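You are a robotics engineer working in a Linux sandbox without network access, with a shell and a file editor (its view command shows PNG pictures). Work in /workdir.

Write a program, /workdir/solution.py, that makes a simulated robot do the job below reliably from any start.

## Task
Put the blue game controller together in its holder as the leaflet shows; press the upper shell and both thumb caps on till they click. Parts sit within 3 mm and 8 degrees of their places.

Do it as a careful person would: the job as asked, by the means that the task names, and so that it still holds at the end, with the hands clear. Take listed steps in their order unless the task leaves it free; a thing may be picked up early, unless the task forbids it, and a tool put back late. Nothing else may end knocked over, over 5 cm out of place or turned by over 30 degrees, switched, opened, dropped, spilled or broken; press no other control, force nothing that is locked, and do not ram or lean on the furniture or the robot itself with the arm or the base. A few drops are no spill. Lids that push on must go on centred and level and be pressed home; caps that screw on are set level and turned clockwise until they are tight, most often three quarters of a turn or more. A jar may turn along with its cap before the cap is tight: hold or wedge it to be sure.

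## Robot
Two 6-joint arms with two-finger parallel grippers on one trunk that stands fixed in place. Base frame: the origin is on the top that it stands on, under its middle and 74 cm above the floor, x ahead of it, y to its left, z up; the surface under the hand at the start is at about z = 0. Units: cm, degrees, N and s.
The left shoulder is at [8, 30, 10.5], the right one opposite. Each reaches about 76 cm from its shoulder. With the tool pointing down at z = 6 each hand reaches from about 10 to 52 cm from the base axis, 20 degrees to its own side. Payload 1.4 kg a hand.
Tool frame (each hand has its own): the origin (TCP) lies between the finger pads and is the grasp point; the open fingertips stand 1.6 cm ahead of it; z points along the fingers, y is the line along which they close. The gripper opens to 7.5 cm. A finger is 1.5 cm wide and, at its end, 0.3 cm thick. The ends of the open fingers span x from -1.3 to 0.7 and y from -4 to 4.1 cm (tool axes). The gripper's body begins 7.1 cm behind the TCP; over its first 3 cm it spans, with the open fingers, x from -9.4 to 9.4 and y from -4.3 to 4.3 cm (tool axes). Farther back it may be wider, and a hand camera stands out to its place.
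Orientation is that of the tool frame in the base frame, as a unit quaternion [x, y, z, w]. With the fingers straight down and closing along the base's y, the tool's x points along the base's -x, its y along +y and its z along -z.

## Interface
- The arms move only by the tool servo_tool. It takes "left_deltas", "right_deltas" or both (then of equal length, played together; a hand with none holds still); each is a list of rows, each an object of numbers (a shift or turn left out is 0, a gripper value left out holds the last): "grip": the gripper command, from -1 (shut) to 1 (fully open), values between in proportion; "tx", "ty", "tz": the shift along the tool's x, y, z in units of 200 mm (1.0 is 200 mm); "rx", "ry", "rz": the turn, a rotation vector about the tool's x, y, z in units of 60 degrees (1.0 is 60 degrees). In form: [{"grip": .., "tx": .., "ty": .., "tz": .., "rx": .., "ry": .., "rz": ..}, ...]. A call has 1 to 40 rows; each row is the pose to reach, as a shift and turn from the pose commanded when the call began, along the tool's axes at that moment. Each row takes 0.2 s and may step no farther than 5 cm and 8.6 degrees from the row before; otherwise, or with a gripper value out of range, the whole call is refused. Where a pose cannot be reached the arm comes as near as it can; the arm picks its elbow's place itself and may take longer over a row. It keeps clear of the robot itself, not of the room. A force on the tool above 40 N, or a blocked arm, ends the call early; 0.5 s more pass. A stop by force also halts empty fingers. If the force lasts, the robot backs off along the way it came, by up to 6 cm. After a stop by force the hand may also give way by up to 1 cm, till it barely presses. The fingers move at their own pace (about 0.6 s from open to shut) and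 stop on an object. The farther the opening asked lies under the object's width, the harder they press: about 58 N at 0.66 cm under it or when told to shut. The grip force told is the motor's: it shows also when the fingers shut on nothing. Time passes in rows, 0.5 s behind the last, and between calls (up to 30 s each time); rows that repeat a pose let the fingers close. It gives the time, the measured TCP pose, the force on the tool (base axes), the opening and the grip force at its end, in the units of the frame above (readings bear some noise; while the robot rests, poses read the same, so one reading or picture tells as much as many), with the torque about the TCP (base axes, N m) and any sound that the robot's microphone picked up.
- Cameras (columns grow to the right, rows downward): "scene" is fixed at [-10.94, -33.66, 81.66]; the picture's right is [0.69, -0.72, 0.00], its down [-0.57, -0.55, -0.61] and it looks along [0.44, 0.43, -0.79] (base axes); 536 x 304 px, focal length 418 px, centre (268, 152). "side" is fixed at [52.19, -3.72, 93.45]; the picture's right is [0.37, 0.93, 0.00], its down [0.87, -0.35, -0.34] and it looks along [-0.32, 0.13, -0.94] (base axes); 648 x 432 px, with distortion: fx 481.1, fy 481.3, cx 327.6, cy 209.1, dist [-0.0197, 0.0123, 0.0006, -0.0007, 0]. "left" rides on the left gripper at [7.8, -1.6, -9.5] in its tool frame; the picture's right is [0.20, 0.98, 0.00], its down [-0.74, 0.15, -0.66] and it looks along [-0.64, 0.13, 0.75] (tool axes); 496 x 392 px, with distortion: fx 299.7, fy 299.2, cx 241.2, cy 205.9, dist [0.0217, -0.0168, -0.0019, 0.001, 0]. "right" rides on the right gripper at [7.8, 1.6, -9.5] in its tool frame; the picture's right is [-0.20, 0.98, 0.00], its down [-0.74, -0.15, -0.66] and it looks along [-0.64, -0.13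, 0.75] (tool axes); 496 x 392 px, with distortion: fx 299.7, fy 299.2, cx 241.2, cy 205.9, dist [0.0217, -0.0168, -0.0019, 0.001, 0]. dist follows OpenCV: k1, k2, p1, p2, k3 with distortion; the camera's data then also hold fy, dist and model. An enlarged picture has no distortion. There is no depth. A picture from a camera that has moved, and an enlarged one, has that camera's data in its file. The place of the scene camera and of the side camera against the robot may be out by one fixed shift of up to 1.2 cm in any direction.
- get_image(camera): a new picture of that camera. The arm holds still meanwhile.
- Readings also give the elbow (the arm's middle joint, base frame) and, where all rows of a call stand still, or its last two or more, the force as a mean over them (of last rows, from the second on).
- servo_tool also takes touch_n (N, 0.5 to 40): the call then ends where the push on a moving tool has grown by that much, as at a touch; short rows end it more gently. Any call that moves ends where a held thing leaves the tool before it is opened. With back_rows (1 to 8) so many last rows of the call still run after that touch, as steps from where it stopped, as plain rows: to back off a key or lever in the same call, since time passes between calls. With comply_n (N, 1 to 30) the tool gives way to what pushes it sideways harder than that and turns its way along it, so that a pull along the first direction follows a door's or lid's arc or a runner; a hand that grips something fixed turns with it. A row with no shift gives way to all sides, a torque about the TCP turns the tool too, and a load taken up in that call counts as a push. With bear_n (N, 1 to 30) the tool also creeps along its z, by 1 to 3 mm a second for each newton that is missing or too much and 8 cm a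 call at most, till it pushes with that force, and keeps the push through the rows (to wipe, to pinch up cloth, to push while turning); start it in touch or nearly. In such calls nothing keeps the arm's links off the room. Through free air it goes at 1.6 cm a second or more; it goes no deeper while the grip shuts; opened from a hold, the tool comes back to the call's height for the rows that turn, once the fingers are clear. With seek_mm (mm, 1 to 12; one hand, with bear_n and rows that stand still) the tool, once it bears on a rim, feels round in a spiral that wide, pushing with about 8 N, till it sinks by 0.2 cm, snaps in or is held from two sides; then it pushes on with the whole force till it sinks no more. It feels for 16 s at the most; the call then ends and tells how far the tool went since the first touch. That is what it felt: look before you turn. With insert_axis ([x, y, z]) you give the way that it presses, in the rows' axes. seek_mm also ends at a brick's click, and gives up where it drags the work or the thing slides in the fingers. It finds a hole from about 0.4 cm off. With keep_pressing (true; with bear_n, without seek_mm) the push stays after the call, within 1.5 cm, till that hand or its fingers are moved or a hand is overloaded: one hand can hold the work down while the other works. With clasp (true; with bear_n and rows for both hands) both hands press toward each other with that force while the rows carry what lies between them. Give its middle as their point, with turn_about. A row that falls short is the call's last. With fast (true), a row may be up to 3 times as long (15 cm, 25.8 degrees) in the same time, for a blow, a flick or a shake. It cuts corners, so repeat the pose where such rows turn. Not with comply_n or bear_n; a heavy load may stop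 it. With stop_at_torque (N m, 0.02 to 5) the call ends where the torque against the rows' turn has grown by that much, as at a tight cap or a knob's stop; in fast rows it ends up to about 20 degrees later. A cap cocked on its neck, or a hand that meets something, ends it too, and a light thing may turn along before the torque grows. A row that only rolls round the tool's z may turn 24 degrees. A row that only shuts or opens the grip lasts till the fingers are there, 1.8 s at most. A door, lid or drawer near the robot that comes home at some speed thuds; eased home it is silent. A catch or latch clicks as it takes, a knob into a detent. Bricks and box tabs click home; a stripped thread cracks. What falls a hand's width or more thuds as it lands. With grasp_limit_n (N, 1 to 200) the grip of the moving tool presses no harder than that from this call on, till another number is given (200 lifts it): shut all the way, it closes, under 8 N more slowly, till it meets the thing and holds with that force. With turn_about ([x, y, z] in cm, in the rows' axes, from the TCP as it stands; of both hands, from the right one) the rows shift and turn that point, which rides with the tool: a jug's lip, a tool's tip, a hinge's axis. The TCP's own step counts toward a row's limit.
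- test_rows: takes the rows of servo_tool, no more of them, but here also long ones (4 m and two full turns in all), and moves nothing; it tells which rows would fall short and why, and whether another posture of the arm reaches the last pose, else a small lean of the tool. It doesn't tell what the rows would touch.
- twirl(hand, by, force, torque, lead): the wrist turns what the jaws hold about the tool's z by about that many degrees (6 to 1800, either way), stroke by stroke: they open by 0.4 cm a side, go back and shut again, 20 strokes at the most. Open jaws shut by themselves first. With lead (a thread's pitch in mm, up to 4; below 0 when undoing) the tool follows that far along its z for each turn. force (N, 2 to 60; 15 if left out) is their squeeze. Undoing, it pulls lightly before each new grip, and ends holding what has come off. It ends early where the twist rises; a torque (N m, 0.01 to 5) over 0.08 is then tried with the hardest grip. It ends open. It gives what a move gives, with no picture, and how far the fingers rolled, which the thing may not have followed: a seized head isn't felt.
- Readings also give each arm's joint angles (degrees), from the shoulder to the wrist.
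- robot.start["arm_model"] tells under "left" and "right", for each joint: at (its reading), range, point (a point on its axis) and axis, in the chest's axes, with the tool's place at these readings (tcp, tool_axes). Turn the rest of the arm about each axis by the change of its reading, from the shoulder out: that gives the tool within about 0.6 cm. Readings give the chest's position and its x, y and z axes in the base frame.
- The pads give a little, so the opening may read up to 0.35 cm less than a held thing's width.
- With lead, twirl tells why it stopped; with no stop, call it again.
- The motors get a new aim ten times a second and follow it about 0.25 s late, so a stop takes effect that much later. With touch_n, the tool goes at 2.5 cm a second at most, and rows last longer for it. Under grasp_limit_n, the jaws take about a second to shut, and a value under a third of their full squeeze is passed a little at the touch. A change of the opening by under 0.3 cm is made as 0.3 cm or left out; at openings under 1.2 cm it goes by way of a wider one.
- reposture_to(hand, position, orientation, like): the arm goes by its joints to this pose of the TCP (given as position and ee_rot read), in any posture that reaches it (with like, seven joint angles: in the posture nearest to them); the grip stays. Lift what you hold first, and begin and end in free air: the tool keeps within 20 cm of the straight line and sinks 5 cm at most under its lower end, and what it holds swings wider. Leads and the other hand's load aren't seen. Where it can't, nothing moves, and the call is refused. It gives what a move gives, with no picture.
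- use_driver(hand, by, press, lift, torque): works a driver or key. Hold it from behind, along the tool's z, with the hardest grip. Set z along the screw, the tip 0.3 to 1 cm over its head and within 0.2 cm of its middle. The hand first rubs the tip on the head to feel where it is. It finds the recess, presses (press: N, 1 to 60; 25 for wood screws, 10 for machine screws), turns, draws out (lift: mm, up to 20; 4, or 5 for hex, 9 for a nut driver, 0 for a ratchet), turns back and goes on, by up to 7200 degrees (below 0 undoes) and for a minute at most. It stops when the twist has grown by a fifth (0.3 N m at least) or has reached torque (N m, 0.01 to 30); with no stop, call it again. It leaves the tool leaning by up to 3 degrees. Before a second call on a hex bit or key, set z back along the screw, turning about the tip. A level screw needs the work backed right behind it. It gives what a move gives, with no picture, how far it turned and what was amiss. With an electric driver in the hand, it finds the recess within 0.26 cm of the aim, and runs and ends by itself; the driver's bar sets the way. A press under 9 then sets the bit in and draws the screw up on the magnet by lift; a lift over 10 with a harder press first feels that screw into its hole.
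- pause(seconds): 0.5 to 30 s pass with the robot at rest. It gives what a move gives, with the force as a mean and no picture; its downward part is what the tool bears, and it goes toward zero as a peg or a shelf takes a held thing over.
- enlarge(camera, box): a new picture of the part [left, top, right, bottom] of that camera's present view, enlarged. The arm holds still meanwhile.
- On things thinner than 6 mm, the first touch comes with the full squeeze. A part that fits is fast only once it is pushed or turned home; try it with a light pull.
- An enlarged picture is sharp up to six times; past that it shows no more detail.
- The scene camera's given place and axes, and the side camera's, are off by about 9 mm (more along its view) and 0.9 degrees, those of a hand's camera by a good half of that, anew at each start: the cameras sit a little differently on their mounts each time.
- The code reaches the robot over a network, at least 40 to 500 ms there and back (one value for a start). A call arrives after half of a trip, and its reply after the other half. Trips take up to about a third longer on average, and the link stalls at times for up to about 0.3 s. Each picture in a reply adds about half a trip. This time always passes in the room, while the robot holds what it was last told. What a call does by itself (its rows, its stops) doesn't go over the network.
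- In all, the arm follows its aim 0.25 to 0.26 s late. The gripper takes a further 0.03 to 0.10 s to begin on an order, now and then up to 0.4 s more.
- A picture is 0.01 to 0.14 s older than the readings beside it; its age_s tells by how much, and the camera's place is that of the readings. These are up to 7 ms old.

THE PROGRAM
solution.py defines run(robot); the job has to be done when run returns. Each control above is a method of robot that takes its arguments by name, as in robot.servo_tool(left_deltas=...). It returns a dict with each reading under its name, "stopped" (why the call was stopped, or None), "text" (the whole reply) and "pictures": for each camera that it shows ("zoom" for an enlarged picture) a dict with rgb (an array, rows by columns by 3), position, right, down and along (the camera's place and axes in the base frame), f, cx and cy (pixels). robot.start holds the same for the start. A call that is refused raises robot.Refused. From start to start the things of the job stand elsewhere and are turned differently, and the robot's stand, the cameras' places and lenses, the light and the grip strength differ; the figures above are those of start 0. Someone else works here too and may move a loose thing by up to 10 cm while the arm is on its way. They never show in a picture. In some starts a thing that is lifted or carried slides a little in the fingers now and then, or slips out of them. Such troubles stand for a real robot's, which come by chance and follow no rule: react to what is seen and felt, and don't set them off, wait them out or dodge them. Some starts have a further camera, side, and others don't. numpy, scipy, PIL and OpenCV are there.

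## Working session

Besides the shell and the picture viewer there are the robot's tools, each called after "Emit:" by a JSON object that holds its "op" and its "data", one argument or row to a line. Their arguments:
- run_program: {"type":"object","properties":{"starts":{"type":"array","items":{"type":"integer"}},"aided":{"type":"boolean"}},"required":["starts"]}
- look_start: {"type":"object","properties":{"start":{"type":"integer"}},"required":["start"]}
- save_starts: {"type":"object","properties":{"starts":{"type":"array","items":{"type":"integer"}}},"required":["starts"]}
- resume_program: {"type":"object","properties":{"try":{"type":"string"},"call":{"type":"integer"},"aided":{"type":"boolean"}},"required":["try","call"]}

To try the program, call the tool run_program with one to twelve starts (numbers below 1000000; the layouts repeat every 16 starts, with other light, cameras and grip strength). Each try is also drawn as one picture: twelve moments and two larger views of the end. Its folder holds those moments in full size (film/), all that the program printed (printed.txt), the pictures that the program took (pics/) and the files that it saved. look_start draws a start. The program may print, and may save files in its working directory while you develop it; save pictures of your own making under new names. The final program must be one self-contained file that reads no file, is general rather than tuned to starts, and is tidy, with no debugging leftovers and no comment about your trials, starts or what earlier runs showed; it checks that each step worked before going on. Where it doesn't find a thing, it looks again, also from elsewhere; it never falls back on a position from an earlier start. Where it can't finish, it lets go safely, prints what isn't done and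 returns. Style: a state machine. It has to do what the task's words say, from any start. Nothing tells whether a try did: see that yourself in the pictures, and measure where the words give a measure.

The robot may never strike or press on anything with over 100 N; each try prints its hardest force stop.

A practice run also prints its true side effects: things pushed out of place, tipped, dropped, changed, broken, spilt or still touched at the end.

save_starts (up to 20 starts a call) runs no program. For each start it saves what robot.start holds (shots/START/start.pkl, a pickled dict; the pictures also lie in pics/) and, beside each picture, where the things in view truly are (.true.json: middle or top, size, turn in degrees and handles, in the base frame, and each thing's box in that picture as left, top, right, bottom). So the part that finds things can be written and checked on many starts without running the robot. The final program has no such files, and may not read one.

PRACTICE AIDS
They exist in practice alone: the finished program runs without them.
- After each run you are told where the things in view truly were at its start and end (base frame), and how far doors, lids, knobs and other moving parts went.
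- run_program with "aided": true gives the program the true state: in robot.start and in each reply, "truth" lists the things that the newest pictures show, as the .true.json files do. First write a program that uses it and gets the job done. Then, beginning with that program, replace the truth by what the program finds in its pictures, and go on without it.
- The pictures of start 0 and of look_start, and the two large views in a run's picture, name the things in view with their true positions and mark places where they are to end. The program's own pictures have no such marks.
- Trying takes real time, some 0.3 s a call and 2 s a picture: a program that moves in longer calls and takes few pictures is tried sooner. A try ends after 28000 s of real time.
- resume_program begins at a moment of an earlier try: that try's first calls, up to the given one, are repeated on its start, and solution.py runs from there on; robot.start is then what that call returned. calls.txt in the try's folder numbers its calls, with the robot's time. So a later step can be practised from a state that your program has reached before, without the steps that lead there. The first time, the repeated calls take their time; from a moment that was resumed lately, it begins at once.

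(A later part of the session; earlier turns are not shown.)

```bash
cd /workdir && cat src/d_*.py src/e_*.py
```

```text
# ---------------------------------------------------------------- fitting meshes to pictures

# Log colour to (brightness, red-green, yellow-blue); brightness counts less, for shadows.
OPPONENT = np.array([[0.25, 0.25, 0.25], [0.9, -0.9, 0.0], [0.5, 0.5, -1.0]], np.float32)


def opponent(rgb):
    return np.log(np.asarray(rgb, np.float32) + 12) @ OPPONENT.T


class View:
    """A picture without distortion, and the pose of its camera."""

    def __init__(self, picture, camera_pose=None):
        self.rgb = np.asarray(picture["rgb"], np.float32)
        self.height, self.width = self.rgb.shape[:2]
        self.f = float(picture["f"])
        self.centre = np.array([picture["cx"], picture["cy"]], float) - 0.5
        if picture.get("dist") is not None:
            K = np.array([[self.f, 0, self.centre[0]], [0, self.f, self.centre[1]], [0, 0, 1]])
            lens = K.copy()
            lens[1, 1] = picture.get("fy", self.f)
            maps = cv2.initUndistortRectifyMap(lens, np.asarray(picture["dist"], float), None, K,
                                               (self.width, self.height), cv2.CV_32FC1)
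            self.rgb = cv2.remap(self.rgb, *maps, cv2.INTER_LINEAR, borderMode=cv2.BORDER_REPLICATE)
        if camera_pose is None:
            axes = np.c_[picture["right"], picture["down"], picture["along"]]
            camera_pose = pose(picture["position"], Rotation.from_matrix(axes).as_matrix())
        self.pose = camera_pose

    def project(self, points):
        """Pixels and depths of points."""
        local = apply(inv(self.pose), points)
        depth = local[..., 2]
        return self.centre + self.f * local[..., :2] / np.maximum(depth, 0.5)[..., None], depth

    def on_plane(self, pixels, height=0.0):
        rays = np.c_[(np.atleast_2d(pixels) - self.centre) / self.f, np.ones(len(np.atleast_2d(pixels)))]
        rays = rays @ self.pose[:3, :3].T
        reach = (height - self.pose[2, 3]) / np.minimum(rays[:, 2], -1e-3)
        return self.pose[:3, 3] + rays * reach[:, None]

    def holds(self, pixels, margin=0.0):
        return ((pixels > margin) & (pixels < np.array([self.width, self.height]) - 1 - margin)).all(-1)

    def box(self, point, size):
        """The part of the picture that shows `size` cm around a point, enlarged six times at most."""
        pixel, depth = self.project(point)
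        whole = np.array([self.width, self.height], float)
        half = whole / 2 * np.clip(self.f * size / max(depth, 1.0) / whole.min(), 1 / 6, 1)
        middle = np.clip(pixel, half, whole - half)
        return np.clip(np.r_[middle - half, middle + half], 0, np.tile(whole, 2)).tolist()

    def sample(self, pixels):
        pixels = np.asarray(pixels, np.float32)
        return cv2.remap(self.rgb, pixels[..., 0], pixels[..., 1], cv2.INTER_LINEAR,
                         borderMode=cv2.BORDER_REPLICATE)


class Render:
    """Tells which face of some placed meshes a view shows at a pixel."""

    def __init__(self, view, placed):
        corners = np.vstack([apply(T, mesh.points)[mesh.faces] for mesh, T in placed])
        colours = np.vstack([mesh.colours for mesh, _ in placed])
        kinds = np.concatenate([mesh.kinds for mesh, _ in placed])
        normals = np.cross(corners[:, 1] - corners[:, 0], corners[:, 2] - corners[:, 0])
        normals /= np.linalg.norm(normals, axis=1)[:, None] + 1e-12
        pixels, depth = view.project(corners)
        corner = np.concatenate([pixels, np.ones(pixels.shape[:2] + (1,))], -1)
        keep = ((depth > 0.5).all(1) & (np.linalg.det(corner) < -0.02) & (pixels.max(1) > 0).all(1)
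                & (pixels.min(1) < (view.width, view.height)).all(1))
        self.low, self.high = pixels[keep].min(1), pixels[keep].max(1)
        self.weights = np.linalg.inv(corner[keep])
        self.planes = np.vstack([np.einsum("fij,fj->fi", self.weights, 1 / depth[keep]), np.zeros(3)])
        shade = 0.62 + 0.38 * np.maximum(normals[keep, 2:], 0)
        self.colours = np.vstack([colours[keep] * shade, TABLE])
        self.kinds = kinds[keep]

    def faces_at(self, pixels):
        """Index of the nearest face at each pixel (-1 is the table), and the colour that it has there."""
        x, y = pixels[:, :1].astype(np.float32), pixels[:, 1:].astype(np.float32)
        point, face = np.nonzero((x >= self.low[:, 0]) & (x <= self.high[:, 0])
                                 & (y >= self.low[:, 1]) & (y <= self.high[:, 1]))
        where = np.c_[pixels[point], np.ones(len(point))]
        inside = (np.einsum("ni,nij->nj", where, self.weights[face]) > -1e-6).all(1)
        in_hole = np.bincount(point[inside & (self.kinds[face] == MOUTH)], minlength=len(pixels)) > 1
        inside &= ~in_hole[point] | (self.kinds[face] == SOLID)
        order = np.argsort((where[inside] * self.planes[face[inside]]).sum(1))
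        found = np.full(len(pixels), -1)
        found[point[inside][order]] = face[inside][order]
        return found, self.colours[found] * np.where(in_hole, 0.45, 1.0)[:, None]

    def nearness(self, faces, pixels):
        return (np.c_[pixels, np.ones(len(pixels))] * self.planes[faces]).sum(1)


class Edges:
    """Points on the edges that a placed mesh should show in a view, with their colour steps."""

    def __init__(self, view, mesh, T, others=(), spacing=4.0):
        self.view = view
        ends, depth = view.project(apply(T, mesh.points)[mesh.lines])
        along = ends[:, 1] - ends[:, 0]
        length = np.linalg.norm(along, axis=1) * (depth > 0.5).all(1)
        spacing = max(spacing, np.minimum(length, 500).sum() / 5000)
        total = np.cumsum(np.minimum(length, 2000))
        marks = np.arange(spacing / 2, total[-1], spacing)
        line = np.searchsorted(total, marks)
        share = 1 - (total[line] - marks) / np.minimum(length[line], 2000)
        start, end = mesh.points[mesh.lines[line].T]
        points = start + share[:, None] * (end - start)
        pixels, depth = view.project(apply(T, points))
        normals = np.c_[along[line, 1], -along[line, 0]] / length[line, None]

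        render = Render(view, [(mesh, T), *others])
        (front, ahead), (back, behind) = (render.faces_at(pixels + side * normals) for side in (1.5, -1.5))
        nearest = np.maximum(render.nearness(front, pixels), render.nearness(back, pixels))
        steps = opponent(ahead) - opponent(behind)
        size = np.linalg.norm(steps, axis=1)
        keep = view.holds(pixels, 3) & (np.abs(nearest * depth - 1) * depth < 0.02) & (size > 0.1)
        self.points, self.pixels, self.normals = points[keep], pixels[keep], normals[keep]
        self.size, self.trust = size[keep], np.ones((keep.sum(), 3), np.float32)
        self.trust[np.linalg.norm(steps[keep, 1:], axis=1) > 0.12, 0] = 0.5
        steps = steps[keep] * self.trust
        self.steps = steps / np.linalg.norm(steps, axis=1)[:, None]

    def __len__(self):
        return len(self.points)

    def strength(self, slope, step):
        """0..1: how sharp some edges are, and how well their colour steps agree with the expected
        ones.  Both are indexed by point first.  Shadows may turn a step round, so each counts a little."""
        extra = (slice(None),) + (None,) * (step.ndim - 2)
        step = step * self.trust[extra]
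        agreement = (step * self.steps[extra]).sum(-1) / np.sqrt((step ** 2).sum(-1) + 1e-9)
        slope = (slope ** 2).sum(-1)
        return slope / (slope + (0.012 + 0.03 * self.size[extra]) ** 2) * (0.3 + 0.7 * np.maximum(agreement, 0))

    def search(self, reach):
        """Find the likeliest edges across each point: their offsets in pixels and strengths."""
        offsets = np.arange(-int(reach) - 4, int(reach) + 4.5, 0.5)
        across = self.pixels[:, None] + offsets[:, None] * self.normals[:, None]
        tangent = self.normals[:, None, ::-1] * (1, -1)
        colour = sum(self.view.sample(across + k * tangent) for k in (-1.5, 0, 1.5)) / 3
        slope = 2 * ndimage.gaussian_filter1d(colour, 1.6, axis=1, order=1)
        step = ndimage.gaussian_filter1d(opponent(colour), 3.2, axis=1, order=1)
        strength = self.strength((slope / (colour + 12)) @ OPPONENT.T, step)
        steepness = np.linalg.norm(slope, axis=2)
        before, here, after = steepness[:, :-2], steepness[:, 1:-1], steepness[:, 2:]
        peaks = strength[:, 1:-1] * ((here > before) & (here >= after))
        exact = offsets[1:-1] + 0.25 * (after - before) / np.maximum(2 * here - before - after, 1e-6)
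        best = np.argsort(-peaks, axis=1)[:, :4]
        self.offsets = np.take_along_axis(exact, best, 1)
        self.strengths = np.take_along_axis(peaks, best, 1)

    def match(self, T, spread):
        """Distance of each point, placed by T, to its likeliest edge, and the belief in it."""
        pixels, _ = self.view.project(apply(T, self.points))
        gaps = self.offsets - ((pixels - self.pixels) * self.normals).sum(1)[:, None]
        belief = self.strengths * np.exp(-0.5 * (gaps / spread) ** 2)
        best = belief.argmax(1)[:, None]
        return np.take_along_axis(gaps, best, 1)[:, 0], np.take_along_axis(belief, best, 1)[:, 0]

    def jacobian(self, T):
        """Pixels that each point moves across its edge for each unit of a step of T."""
        world = apply(T, self.points)
        pixels, depth = self.view.project(world)
        local = np.c_[self.view.f * self.normals, -((pixels - self.view.centre) * self.normals).sum(1)]
        shift = (local / depth[:, None]) @ self.view.pose[:3, :3].T
        return np.c_[shift, np.radians(np.cross(world - T[:3, 3], shift))]


class Fit:
    """The pose at which a mesh best explains the edges in some views.

    `slack` holds the standard deviations of the guess along the base's axes and about its own.
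    `score` is the share of the expected edges that were found, `doubt` the deviations that remain.
    """

    def __init__(self, views, mesh, guess, slack, others=(), reach=8.0, start=None):
        axes = block_diag(np.eye(3), guess[:3, :3])
        prior = axes @ np.diag(1 / np.asarray(slack, float) ** 2) @ axes.T
        self.pose = guess if start is None else start
        self.score, self.count, self.doubt = 0.0, 0, np.asarray(slack, float)
        for spreads in ((reach, reach, reach / 1.5, reach / 2), (reach / 2, reach / 3, 2, 1.5), (1.5, 1, 1)):
            edges = [e for e in (Edges(v, mesh, self.pose, others) for v in views) if len(e) > 5]
            if not edges:
                self.score = 0.0
                return
            for e in edges:
                e.search(1.5 * spreads[0])
            for spread in spreads:
                gap, belief = np.hstack([e.match(self.pose, spread) for e in edges])
                J = np.vstack([e.jacobian(self.pose) for e in edges])
                weighted = J.T * belief / (1.3 * spread) ** 2
                information = weighted @ J + prior
                pull = weighted @ gap + prior @ step_between(self.pose, guess)
                self.pose = nudged(self.pose, np.linalg.solve(information, pull))
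        belief = np.concatenate([e.match(self.pose, 1.2)[1] for e in edges])
        self.score, self.count = float(belief.mean()), len(belief)
        self.doubt = np.sqrt(np.diag(np.linalg.inv(information)))


def sweep(view, mesh, guesses, radius, others=(), keep=1):
    """Slide the edges of each guessed pose over the picture, by up to `radius` cm.

    Gives the best (score, pose) pairs; the poses keep their heights.
    """
    depth = view.project(guesses[0][:3, 3])[1]
    cell = max(1.0, view.f / depth * np.ptp(mesh.points[:, :2], axis=0).max() / 70, view.f / depth * radius / 28)
    colours = opponent(cv2.GaussianBlur(view.rgb, (0, 0), 0.7 * cell))
    rows, columns = int(view.height / cell), int(view.width / cell)
    shrink = np.float32([[cell, 0, 0], [0, cell, 0]])
    colours = cv2.warpAffine(colours, shrink, (columns, rows), flags=cv2.INTER_LINEAR | cv2.WARP_INVERSE_MAP)
    span = int(radius * view.f / depth / cell) + 1
    slopes = [np.pad(g, ((span + 1,) * 2, (span + 1,) * 2, (0, 0))) for g in np.gradient(colours, axis=(1, 0))]
    windows = [np.lib.stride_tricks.sliding_window_view(g, (2 * span + 1,) * 2, (0, 1)) for g in slopes]
    results = []
    for guess in guesses:
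        edges = Edges(view, mesh, guess, others, spacing=max(2.5, 2 * cell))
        if len(edges) < 8:
            continue
        x, y = np.round(edges.pixels / cell).astype(int).T + 1
        normals = edges.normals.astype(np.float32)[:, :, None, None, None]
        gradient = np.moveaxis(windows[0][y, x] * normals[:, 0] + windows[1][y, x] * normals[:, 1], 1, -1)
        scores = edges.strength(0.6 * gradient, gradient).mean(0)
        row, column = np.unravel_index(scores.argmax(), scores.shape)
        middle = apply(guess, edges.points.mean(0))
        shifted = view.project(middle)[0] + cell * np.array([column - span, row - span])
        shift = view.on_plane(shifted, middle[2])[0] - middle
        results.append((float(scores.max()), pose(shift) @ guess))
    return sorted(results, key=lambda r: -r[0])[:keep]


def close_fit(views, mesh, guess, slack, others=(), radius=0.3):
    """The better of two fits: one that sets out from the guess, and one from the best place within a radius of it."""
    starts = [guess] + [T for _, T in sweep(views[0], mesh, [guess], radius, others)]
    rough = max((Fit(views[:1], mesh, guess, slack, others, 5.0, start) for start in starts), key=lambda fit: fit.score)
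    return Fit(views, mesh, guess, slack, others, 4.0, rough.pose)


def best_fit(view, mesh, guesses, radius, slack, others=(), tries=3):
    """The best fit from the likeliest of some guesses, each slid by up to a radius."""
    starts = [T for _, T in sweep(view, mesh, guesses, radius, others, tries)] or guesses[:1]
    return max((close_fit([view], mesh, T, slack, others) for T in starts), key=lambda fit: fit.score)


def backdrop(view, mesh, T):
    """A placed mesh that looks the same in a view, but lies so far off that it hides nothing."""
    eye = view.pose[:3, 3]
    return mesh, pose(-eye, 2 * np.eye(3)) @ T


def reckoned(seen, eye, expected, slack, doubt):
    """The shift along the line of sight that best squares a point that was seen with its expected place.

    Only its size tells how far off a thing is, which leaves some `doubt`.  `slack` is that of the expected place.
    """
    sight = (seen - eye) / norm(seen - eye)
    weights = sight / np.square(slack)
    return pose(sight * (weights @ (expected - seen)) / (weights @ sight + 1 / doubt ** 2))


# ---------------------------------------------------------------- arms and hands

DOWN = pose(rotation=np.diag([-1.0, 1.0, -1.0]))
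FINGER_TIP, FULL_OPENING, LINK_BALLS = 1.8, 7.5, 10
RAIL = np.array(list(itertools.product(np.linspace(-9.4, 0.7, 6), (-4.3, -2, 0, 2, 4.3), (-7.1, -10))))
WRIST_MOTOR = np.array(list(itertools.product((0, 3, 5.9), (-3, 0, 3), (-3, 3))))
FINGER_EDGE = np.array([(x, min(0.2 + 0.27 * depth, 2.4) if depth < 6 else 2.4, FINGER_TIP - depth)
                        for depth in (0, 0.6, 1.3, 2.1, 3.1, 4.3, 6.4, 8.7)
                        for x in np.linspace(0.7, -0.44 - depth, 4)])


def raised(T, by):
    return pose((0, 0, by)) @ T


def backed(tool, rise):
    """A tool pose drawn back along the fingers until it has risen by so much."""
    return tool @ pose((0, 0, rise / tool[2, 2]))


def line(start, goal, pace):
    """Poses on the straight way to a goal, `pace` cm apart at most."""
    step = step_between(start, goal)
    count = int(max(norm(step[:3]) / pace, norm(step[3:]) / 8.0)) + 1
    return [nudged(start, step * k / count) for k in range(1, count + 1)]


class Arm:
    """Kinematics of one arm, and balls that enclose it."""

    def __init__(self, start, side):
        model = start["arm_model"][side]
        chest = pose(start["chest position"], np.array(start["chest axes"]).T)
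        self.moving = [k for k, (low, high) in enumerate(model["range"]) if high > low]
        self.at, self.range, points, axes = (np.array(model[key], float)[self.moving]
                                             for key in ("at", "range", "point", "axis"))
        self.points = apply(chest, points)
        self.axes = axes @ chest[:3, :3].T / np.linalg.norm(axes, axis=1)[:, None]
        self.tool = chest @ pose(model["tcp"], Rotation.from_matrix(np.array(model["tool_axes"]).T).as_matrix())
        self.base = self.points[0, :2]
        camera = View(start["pictures"][side]).pose
        self.camera = inv(reading_of(start, side)) @ camera

    def chain(self, joints):
        """The tool's pose, and a point on each joint's axis with that axis."""
        R, shift, points, axes = np.eye(3), np.zeros(3), [], []
        for angle, point, axis in zip(joints - self.at, self.points, self.axes):
            points.append(R @ point + shift)
            axes.append(R @ axis)
            R = R @ turn(axis * angle)
            shift = points[-1] - R @ point
        return pose(shift, R) @ self.tool, np.array(points), np.array(axes)

    def bearing(self, T):
        """Direction in which the wrist stands out from the base when the tool is at T."""
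        wrist = apply(T, apply(inv(self.tool), self.points[-1]))[:2] - self.base
        return np.degrees(np.arctan2(wrist[1], wrist[0]))

    def distance(self, T):
        return norm(T[:2, 3] - self.base)

    def solve(self, T, margin=3.0):
        """Joint angles that put the tool at T, or None."""
        if not 8 < self.distance(T) < 68:
            return None
        joints = self.at.copy()
        swing = wrap(self.bearing(T) - self.bearing(self.tool))
        joints[0] += swing * self.axes[0, 2]
        joints[-1] = wrap(joints[-1] + (yaw_of(T @ inv(self.tool)) - swing) * self.axes[-1, 2])
        if abs(joints[-1]) > self.range[-1, 1] + 30:
            return None
        weights = np.array([1, 1, 1, 0.35, 0.35, 0.35])
        for _ in range(14):
            joints = np.clip(joints, self.range[:, 0] + margin, self.range[:, 1] - margin)
            tool, points, axes = self.chain(joints)
            miss = weights * np.r_[T[:3, 3] - tool[:3, 3],
                                   np.degrees(cv2.Rodrigues(T[:3, :3] @ tool[:3, :3].T)[0].ravel())]
            if norm(miss) < 0.05:
                return joints
            J = weights[:, None] * np.vstack([np.radians(np.cross(axes, tool[:3, 3] - points)).T, axes.T])
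            step = np.linalg.solve(J.T @ J + 2e-4 * np.eye(6), J.T @ miss)
            joints = joints + step * min(1.0, 30 / np.abs(step).max())
        return None

    def balls(self, joints, opening, tool=None):
        """Rows of x, y, z and radius that outline the arm and its hand."""
        model, points, axes = self.chain(joints)
        share = np.linspace(0, 1, 6)[:, None]
        links = np.vstack([points[1] + share[2:] * (points[2] - points[1]), points[2] + share * (points[3] - points[2])])
        wrist = pose(points[4], np.c_[axes[4], np.cross(axes[5], axes[4]), axes[5]])
        fingers = FINGER_EDGE + (0, opening / 2, 0)
        hand = np.vstack([self.camera[:3, 3] - 1.1 * self.camera[:3, 2], RAIL, fingers, fingers * (1, -1, 1)])
        centres = np.vstack([links, apply(model if tool is None else tool, hand), apply(wrist, WRIST_MOTOR)])
        return np.c_[centres, np.r_[np.full(LINK_BALLS, 4.6), 2.0, np.zeros(len(centres) - LINK_BALLS - 1)]]


def reading_of(reply, side):
    return pose(reply[side + "_position"], Rotation.from_quat(reply[side + "_ee_rot"]).as_matrix())


class Setback(Exception):
    """A step didn't work."""


class Link:
    """Calls the robot's controls, and counts the clicks that their replies tell of."""

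    def __init__(self, robot):
        self.robot, self.start, self.clicks = robot, robot.start, 0

    def __call__(self, control, **arguments):
        try:
            reply = getattr(self.robot, control)(**arguments)
        except self.robot.Refused as refusal:
            raise Setback(f"refused: {refusal}") from refusal
        self.clicks += sum(line.startswith("heard") and ("snap" in line or "click" in line)
                           for line in reply["text"].splitlines())
        return reply


class Camera:
    def __init__(self, link, name):
        self.link, self.name = link, name
        self.lens = View(link.start["pictures"][name])
        self.doubt = np.array([0.7, 1.0, 1.0])

    def look(self, at=None, size=None):
        """The whole view, or `size` cm around a point enlarged."""
        if at is None:
            return View(self.link("get_image", camera=self.name)["pictures"][self.name], self.lens.pose)
        return View(self.link("enlarge", camera=self.name, box=self.lens.box(at, size))["pictures"]["zoom"], self.lens.pose)

    def in_front(self):
        """Placed meshes that belong to the camera's own carrier."""
        return []

    def anchor(self, seen, truth):
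        """Put the camera's pose right by a thing that a fit has placed at `seen`."""
        self.lens.pose = truth @ inv(seen.pose) @ self.lens.pose


class Hand(Camera):
    """One hand with its camera.

    The readings are some millimetres and degrees off.  `error` is the step that puts them right,
    as far as the pictures have told, in axes that swing with the arm; `doubt` is how unsure the
    height and the two tilts still are.  `pose` is the reading put right.
    """

    def __init__(self, link, name):
        super().__init__(link, name)
        self.arm = Arm(link.start, name)
        self.mount, self.calibrated = self.arm.camera, False
        self.error, self.doubt = np.zeros(6), np.array([0.5, 3.0, 3.0])
        self.joints = self.home_joints = np.array(link.start[name + "_joint angles"], float)[self.arm.moving]
        self.note(link.start)
        self.home = self.aim = self.read

    def note(self, reply):
        joints = np.array(reply[self.name + "_joint angles"], float)[self.arm.moving]
        grown = np.hypot(self.doubt, norm(joints - self.joints) * np.array([0.006, 0.02, 0.02]))
        self.doubt = np.maximum(self.doubt, np.minimum(grown, (0.4, 1.2, 1.2)))
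        self.reply, self.joints = reply, joints
        self.read = reading_of(reply, self.name)
        self.opening = float(reply[self.name + "_width"])
        self.force = np.array(reply[self.name + "_ft_force"], float)

    def swing(self, T):
        return np.kron(np.eye(2), turn((0, 0, self.arm.bearing(T))))

    def put_right(self, reading):
        return nudged(reading, self.swing(reading) @ self.error)

    @property
    def pose(self):
        return self.put_right(self.read)

    def reading_for(self, T):
        rough = nudged(T, -self.swing(T) @ self.error)
        return nudged(T, -self.swing(rough) @ self.error)

    def anchor(self, seen, truth):
        self.error = self.swing(self.read).T @ step_between(self.read, truth @ inv(seen.pose) @ self.pose)
        self.doubt = np.minimum(self.doubt, np.maximum(3 * seen.doubt[2:5], (0.08, 0.3, 0.3)))

    # ------------------------------------------------ moving

    def play(self, poses, opening=None, gain=1.0, **options):
        """Run through poses, one a row, and give the reason for a stop.

        The soft joints lag behind `aim`, the reading that they were last sent to.  `gain` is the
        share of that lag which is made up for: none where the hand touches something.
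        """
        self.aim = nudged(self.aim, gain * step_between(self.aim, self.read))
        readings = [self.reading_for(T) for T in poses]
        readings = line(self.aim, readings[0], 4.5) + readings[1:]
        for first in range(0, len(readings), 40):
            batch = readings[first:first + 40]
            self.note(self.link("servo_tool", **self.rows(batch, opening), **options))
            self.aim = self.read if self.reply["stopped"] else batch[-1]
            if self.reply["stopped"]:
                return self.reply["stopped"]
        return None

    def rows(self, readings, opening=None):
        grip = {} if opening is None else {"grip": float(np.clip(2 * opening / FULL_OPENING - 1, -1, 1))}
        moves = [inv(self.aim) @ T for T in readings]
        values = [np.r_[move[:3, 3] / 20, turn_vector(move) / 60].tolist() for move in moves]
        return {self.name + "_deltas": [dict(zip(("tx", "ty", "tz", "rx", "ry", "rz"), row), **grip) for row in values]}

    def reaches(self, goal):
        """Ask the robot whether the hand gets to a pose nearby, with a little to spare."""
        rows = self.rows([self.reading_for(T) for T in (goal, raised(goal, -0.5))])
        return "fall short" not in self.link("test_rows", **rows)["text"]

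    def go(self, goal, opening=None, pace=3.0, gain=1.0, **options):
        start = nudged(self.aim, gain * step_between(self.aim, self.read))
        return self.play(line(self.put_right(start), goal, pace), opening, gain, **options)

    def settle(self, goal, within=0.1, pace=3.0):
        """Go to a pose, and make up for the joints' friction in further small moves."""
        stopped = self.go(goal, pace=pace, gain=0.7)
        for _ in range(3):
            miss = step_between(self.pose, goal)
            if stopped or norm(miss[:3]) + norm(miss[3:]) / 15 < within or self.force[2] > 7:
                break
            stopped = self.go(goal, gain=0.6)
        return stopped

    def set_fingers(self, opening, **options):
        self.play([self.put_right(self.aim)], opening, 0.0, **options)

    # ------------------------------------------------ looking

    def look(self, at=None, size=None):
        self.lens.pose = self.pose @ self.mount
        return super().look(at, size)

    def in_front(self):
        return [(finger_mesh(self.opening), self.pose)]

    def calibrate(self):
        """Find out from the fingers in the picture how the camera sits on its mount."""
        mesh, tool = self.in_front()[0]
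        views = [self.look(), self.look(apply(tool, (-1, 0, -1)), self.opening + 3)]
        fits = []
        for x, y in itertools.product((-1.0, 0.0, 1.0), (-0.6, 0.6)):
            guesses = [pose(views[0].pose[:3, :3] @ (y, x, depth)) @ tool for depth in np.arange(-2.0, 2.1, 0.4)]
            fits += [Fit(views[:1], mesh, T, (0.5, 0.5, 0.5, 0.4, 0.4, 0.4), reach=7)
                     for _, T in sweep(views[0], mesh, guesses, 1.0, keep=2)]
        rough = max(fits, key=lambda fit: fit.score).pose
        fit = Fit(views, mesh, pose(rough[:3, 3], tool[:3, :3]), (0.5, 0.5, 0.5, 0.1, 0.1, 0.1), reach=5, start=rough)
        if fit.score > 0.46:
            self.mount, self.calibrated = inv(fit.pose) @ views[0].pose, True
```

```bash
cd /workdir && cat src/f_*.py src/g_*.py
```

```text
# ---------------------------------------------------------------- what is in the way

class Solid:
    """A convex obstacle: the hull of some corners."""

    def __init__(self, corners):
        planes = np.unique(ConvexHull(corners).equations.round(5), axis=0)
        self.normals, self.offsets = planes[:, :3], -planes[:, 3]

    def gaps(self, points):
        return (points @ self.normals.T - self.offsets).max(-1)

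    def hides(self, eye, points, margin):
        """Whether the line of sight to each point comes closer than `margin`."""
        outside = self.normals @ eye - self.offsets - margin
        rate = (points - eye) @ self.normals.T
        share = -outside / np.where(np.abs(rate) < 1e-6, 1e-6, rate)
        enters = np.where(rate <= -1e-6, share, 0).max(-1)
        leaves = np.where(rate > -1e-6, share, 1).min(-1)
        return np.maximum(enters, 0) < np.minimum(leaves, 1)


class Relief:
    """A placed mesh as an obstacle that follows its shape as seen from above."""

    STEP, CORNER, SHAPE = 0.2, np.array([-13.0, -10.0, 0.0]), np.array([131, 101, 36])

    def __init__(self, mesh, T):
        self.to_local = inv(T)
        self.heights = np.full(self.SHAPE[:2], -1.0, np.float32)
        faces = mesh.points[mesh.faces]
        for face in faces[np.argsort(faces[..., 2].max(1))]:
            cv2.fillConvexPoly(self.heights, self.index(face)[:, [1, 0]].copy(), face[:, 2].max())
        outside = self.STEP * np.arange(self.SHAPE[2]) > self.heights[..., None]
        self.distance = self.STEP * (ndimage.distance_transform_edt(outside) - ndimage.distance_transform_edt(~outside))

    def index(self, local):
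        return np.clip(np.round((local - self.CORNER) / self.STEP), 0, self.SHAPE - 1).astype(np.int32)

    def gaps(self, points):
        return self.distance[tuple(self.index(apply(self.to_local, points)).T)]

    def height(self, point):
        """How high a thing rests that lies about a point."""
        around = self.index(apply(self.to_local, point) + np.c_[circle(0.8), np.zeros(20)])
        return max(float(np.median(self.heights[around[:, 0], around[:, 1]])), 0.0)


def block(T, low, high):
    return Solid(apply(T, list(itertools.product(*zip(low, high)))))


def bounds(mesh, T):
    """The box round a placed mesh, drawn down into the table."""
    corners = apply(T, list(itertools.product(*zip(mesh.points.min(0), mesh.points.max(0)))))
    return Solid(np.vstack([corners, corners - (0, 0, 5)]))


def furniture(holder):
    """The fixed things of the station, which is laid out round the holder: the two leaflet
    stands and the side wall; and on the robot's own stand the camera pole."""
    section = [(15.2, -5), (27.3, 26.5), (37, 26.5), (37, -5)]
    stands = [Solid(apply(holder, [(middle + x, y, z) for x in (-21, 21) for y, z in section])) for middle in (0, 62)]
    return stands + [block(holder, (-60, -99, -9), (-33.5, 99, 150)), block(np.eye(4), (-4.5, -4.5, -9), (4.5, 4.5, 40))]


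def lowest_tip(tool, opening):
    return apply(tool, [(x, y * opening / 2, FINGER_TIP) for x in (0.7, -0.44) for y in (1, -1)])[:, 2].min()


def gripper_solids(tool, opening):
    fingers = np.split(apply(tool, finger_mesh(opening).points), 2)
    return [Solid(finger) for finger in fingers] + [block(tool, (-9.4, -6.2, -12), (0.2, 6.2, -6))]


class Room:
    """Judges poses and finds routes for one hand, while the other one waits at home."""

    def __init__(self, hand, other_hand, fixed, loose):
        self.hand, self.arm, self.fixed, self.loose = hand, hand.arm, fixed, loose
        self.other = other_hand.arm.balls(other_hand.home_joints, FULL_OPENING)[::2]
        self.base = Solid([(x, y, z) for x, y in circle(5.0, *self.arm.base, 10) for z in (-5, 18)])

    def gaps(self, joints, tool, opening):
        """The least gaps in cm to the fixed and to the loose things."""
        balls = self.arm.balls(joints, opening, tool)
        apart = cdist(balls[:, :3], self.other[:, :3]) - balls[:, 3:] - self.other[:, 3]
        above = (balls[:, 2] - balls[:, 3])[balls[:, 3] > 0]
        fixed, loose = ([(thing.gaps(balls[:, :3]) - balls[:, 3]).min() for thing in things]
                        for things in (self.fixed, self.loose))
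        own_base = (self.base.gaps(balls[LINK_BALLS:, :3]) - balls[LINK_BALLS:, 3]).min()
        return min([apart.min() - 2, above.min() + 1, own_base] + fixed), min([9.0] + loose)

    def cost(self, tool, opening, rise):
        """How awkward it is to come down on a tool pose from `rise` above it; inf if it can't be done."""
        total = 0.0
        for T in (tool, backed(tool, rise)):
            joints = self.arm.solve(T)
            if joints is None:
                return np.inf
            fixed, loose = self.gaps(joints, T, opening)
            if fixed < 0.3 or lowest_tip(T, opening) < 0.1:
                return np.inf
            spare = np.minimum(joints - self.arm.range[:, 0], self.arm.range[:, 1] - joints).min()
            total += (max(3.0 - fixed, 0) ** 3 + 20 * max(0.8 - loose, 0) ** 2 + (max(12 - spare, 0) / 5) ** 2
                      + (joints[-1] / 120) ** 2 + (max(20 - joints[2], 0) / 5) ** 2)
        return total

    def leg(self, first, second):
        """Poses and joint angles on the way between two (pose, joints) stops, at an even climb."""
        (A, a), (B, b) = first, second
        count = 1
        while True:
            shares = np.arange(count + 1) / count
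            joints = [a + share * (b - a) for share in shares]
            poses = [self.arm.chain(q)[0] for q in joints]
            ends = step_between(poses[0], A), step_between(poses[-1], B)
            poses = [nudged(T, ends[0] + share * (ends[1] - ends[0])) for T, share in zip(poses, shares)]
            for T, share in zip(poses, shares):
                T[2, 3] = A[2, 3] + share * (B[2, 3] - A[2, 3])
            steps = [step_between(S, T) for S, T in zip(poses, poses[1:])]
            excess = max(max(norm(s[:3]) / 3.5, norm(s[3:]) / 7.5) for s in steps)
            if excess <= 1:
                return list(zip(poses, joints))[1:]
            count = int(count * excess) + 1

    def detours(self, ends):
        """Lists of poses by way of which the hand may go between two (pose, joints) stops."""
        height = max(T[2, 3] for T, _ in ends)
        bearings = [self.arm.bearing(T) for T, _ in ends]
        rolls = [joints[-1] for _, joints in ends]
        yield []
        for radius in (34, 28, 40):
            first, last = (self.waypoint(radius, bearing, roll, height) for bearing, roll in zip(bearings, rolls))
            yield from ([first], [last], [first, last])
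            for bearing in (np.mean(bearings), -20, -40):
                yield [self.waypoint(radius, bearing, 0, height)]
                yield [first, *(self.waypoint(radius, bearing, roll, height) for roll in rolls), last]
        for distance, direction in itertools.product((5, 10), range(0, 360, 45)):
            first, last = (pose(turn((0, 0, direction))[:, 0] * distance) @ T for T, _ in ends)
            yield from ([first], [last], [first, last])

    def route(self, goal, opening):
        """Poses that lead to the goal clear of the fixed things, or None."""
        ends = [(self.hand.pose, self.hand.joints), (goal, self.arm.solve(goal, margin=0.0))]
        if ends[1][1] is None:
            return None
        wanted = min([1.8] + [self.gaps(joints, T, opening)[0] for T, joints in ends]) - 0.3
        best, widest = None, min(wanted - 0.3, 0.3)
        for detour in self.detours(ends):
            stops = [ends[0], *((T, self.arm.solve(T, margin=0.0)) for T in detour), ends[1]]
            if any(joints is None for _, joints in stops):
                continue
            way = [step for pair in zip(stops, stops[1:]) for step in self.leg(*pair)]
            gap = min(self.gaps(joints, T, opening)[0] for T, joints in way)
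            if gap > widest:
                best, widest = [T for T, _ in way], gap
            if widest >= wanted:
                break
        return best

    def waypoint(self, radius, bearing, roll, height):
        """The tool pointing straight down from a wrist at this radius and bearing."""
        wrist = apply(inv(self.arm.tool), self.arm.points[-1])
        return (flat(*self.arm.base, height, bearing) @ flat(radius, yaw=roll * self.arm.axes[-1, 2])
                @ DOWN @ pose((-wrist[0], -wrist[1], 0)))



# ---------------------------------------------------------------- the parts and how they are held

class Hold:
    """A way to hold a part: the tool's yaw against it, the width between the pads, the height of
    the fingertips above its underside and the middle of the pinch.  For a part that has tipped
    over these refer to a `frame` other than its own."""

    def __init__(self, yaw, width, tip, middle=(0.0, 0.0), frame=np.eye(4)):
        self.yaw, self.width, self.tip, self.middle, self.frame = yaw, width, tip, middle, frame
        self.pinch = apply(frame, (*middle, tip + 0.4))

    def tool(self, lean=0.0, cant=0.0):
        """The tool's pose in the part's frame.  A lean points the fingers away from the hand
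        camera, a cant tips them sideways."""
        tool = DOWN @ pose(rotation=turn((0, -lean, 0)))
        corners = apply(tool, [(0.7, 0, FINGER_TIP), (-0.44, 0, FINGER_TIP)])
        ahead = corners[:, 0].mean() + 0.1 - 0.011 * lean
        return (self.frame @ flat(*self.middle, self.tip, self.yaw) @ pose(rotation=turn((cant, 0, 0)))
                @ pose((-ahead, 0, -corners[:, 2].min())) @ tool)


class Part:
    """A part of the controller.

    It looks the same after a turn by `period`, and `tilts` are the angles at which it may lie
    after a fall.  From above it shows as a patch of `tint` whose area lies within `areas`.
    `seat` is its place in the holder's frame, `entry` the height above that at which it may first
    touch, `home` the height under which it is in, and `guides` names what it is lined up with.
    `holds` serve to seat it, `spare_holds` only to move it about the table, and each list of
    `presses` to press it at one point till it clicks.  `pose` is where it lies, if known.
    """

    def __init__(self, name, mesh, period, tilts, tint, areas, seat, entry, guides, holds, spare_holds=(),
                 home=0.18, presses=(), soft=False, close_up=None):
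        self.name, self.mesh, self.period, self.tint, self.areas = name, mesh, period, tint, areas
        self.seat, self.entry, self.home, self.guides = seat, entry, home, guides
        self.holds, self.spare_holds, self.presses = holds, list(spare_holds), presses
        self.size = np.ptp(mesh.points, axis=0)
        self.middle = (mesh.points.min(0) + mesh.points.max(0)) / 2
        self.outline = np.vstack([mesh.points[mesh.lines].mean(1), mesh.points])
        self.round, self.broad, self.soft = period < 90, self.size[0] * self.size[1] > 12, soft
        self.depth_doubt = (0.7 if soft else 0.3) / self.size[0]
        self.focus, self.field = close_up or (self.middle, min(norm(self.size) + 2, 13))
        yaws = [0.0] if self.round else np.arange(0, period, 7.5)
        self.upright = [self.resting(turn((0, 0, yaw))) for yaw in yaws]
        self.tipped = [self.resting(turn((0, 0, yaw)) @ turn((tilt, 0, 0)) @ turn((0, 0, spin)))
                       for tilt in tilts for yaw in (yaws if tilt == 180 else np.arange(0, 360, 10))
                       for spin in ((0, 45) if period == 90 and tilt != 180 else (0,))]
        self.pose, self.fallen, self.shifted = None, False, False
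        self.failed_grasps, self.false_places = [], []
        self.setbacks = self.moves = self.pressings = 0

    def resting(self, rotation):
        """The pose at which the part, so turned, lies on the table with its middle over the origin."""
        T = pose(rotation=rotation) @ pose(-self.middle)
        return raised(T, -apply(T, self.mesh.points)[:, 2].min())

    def turned(self, T):
        """All the poses at which the part looks as it does at T."""
        return [T @ flat(yaw=yaw) for yaw in np.arange(0, 360, self.period)]

    def righting_holds(self):
        """Holds on the tipped part that pinch it along an axis about which it can be turned upright."""
        T, holds = self.pose, []
        middle, points = apply(T, self.middle), apply(T, self.outline)
        if tilt_of(T) < 155:
            yaws = np.degrees(np.arctan2(T[1, 2], T[0, 2])) + np.array([0, 180])
        else:
            yaws = np.degrees(np.arctan2(T[1, 0], T[0, 0])) + np.arange(0, 360, 30 if self.round else 90)
        for yaw in yaws:
            frame = flat(*middle[:2], points[:, 2].min(), yaw)
            width = np.ptp(apply(inv(frame), points)[:, 1])
            if width < FULL_OPENING - 1:
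                holds.append(Hold(0, width, max(middle[2] - frame[2, 3] - 0.5, 0.25), frame=inv(T) @ frame))
        return holds

    def misgiving(self, tool):
        """The extra cost of a tool pose that is like some at which the part couldn't be taken."""
        return sum(12 * np.exp(-norm(T[:3, 3] - tool[:3, 3]) ** 2 / 8 - (angle_between(T, tool) / 25) ** 2)
                   for T in self.failed_grasps)

    def least_score(self, T):
        """How good a fit has to be: the better, the more often the part was sought there in vain."""
        return 0.4 + 0.08 * sum(norm(apply(T, self.middle)[:2] - place[:2]) < 2.5 for place in self.false_places)


def controller_parts():
    """The parts in the order of the leaflet."""
    def all_round(width, tip):
        return [Hold(yaw, width, tip) for yaw in (90, 60, 120, 30, 150)]

    def motor(name, mesh, x):
        return Part(name, mesh, 15, (90, 180), "warm", (0.7, 16), flat(x, -2.36, FLOOR), 0.62, shell, all_round(1.98, 1.1))

    def cap(name, x):
        return Part(name, cap_shape, 15, (68, 90, 180), "dark", (1.2, 16), board @ flat(x, 0, 1.29), 0.8,
                    ("board", "upper shell"), all_round(2.0, 0.75), home=0.4, presses=[all_round(0, 1.7)], soft=True)

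    shell, board, cap_shape = ("lower shell",), flat(0, 1.83, POST_TOP), cap_mesh()
    return [
        motor("red motor", motor_mesh((150, 45, 35), 0.84), -5.92),
        motor("yellow motor", motor_mesh((160, 130, 20), 0.595), 5.92),
        Part("battery", battery_mesh(), 180, (90, 180), "light", (4, 36), flat(0, 1.8, FLOOR), 0.35, shell,
             [Hold(90, 4.8, 0.55), Hold(0, 3.02, 0.55), Hold(180, 3.02, 0.55)], home=0.25),
        Part("board", board_mesh(), 360, (), "green", (8, 90), board, 0.6, shell,
             [Hold(yaw, 2.4, 0.2, (0, -0.8)) for yaw in (90, 270)],
             [Hold(yaw, 1.58, 0.4, (x, 0)) for yaw in range(0, 360, 90) for x in (5, -5)]
             + [Hold(yaw, 0.42, 1.4, (x, 0)) for yaw in range(15, 360, 30) for x in (5, -5)]),
        Part("key row", key_row_mesh(), 180, (90,), "warm", (1.5, 18), board @ flat(0, 1.448, 0.255), 0.33, ("board",),
             [Hold(90, 4.39, 0.9), Hold(0, 0.84, 0.75), Hold(180, 0.84, 0.75)],
             [Hold(0, 0.84, 0.7, (x, 0)) for x in (1.15, -1.15)]),
        Part("cross key", cross_key_mesh(), 90, (98, 180), "light", (1.5, 16), board @ flat(0, -0.8, 0.255), 0.33, ("board",),
             [Hold(90, 2.2, 0.85)], [Hold(45, 2.12, 0.7)]),
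        Part("upper shell", upper_shell_mesh(), 360, (), "blue", (35, 190), flat(0, 0, RIM), 0.6, None,
             [Hold(yaw, 5.59, 0.7, (0, 1.83)) for yaw in (0, 180)],
             [Hold(yaw + 9 * side, 3.85, 0.7, (5.9 * side, -2.2)) for yaw in (90, 270) for side in (1, -1)],
             home=0.25, close_up=((0, 2.0, 1.6), 6.0),
             presses=[[Hold(yaw, 5.4, 1.95, (0, y)) for yaw in (90, 270)] for y in (0.6, 1.6, -0.2)]),
        cap("left thumb cap", -5.0),
        cap("right thumb cap", 5.0),
    ]
```

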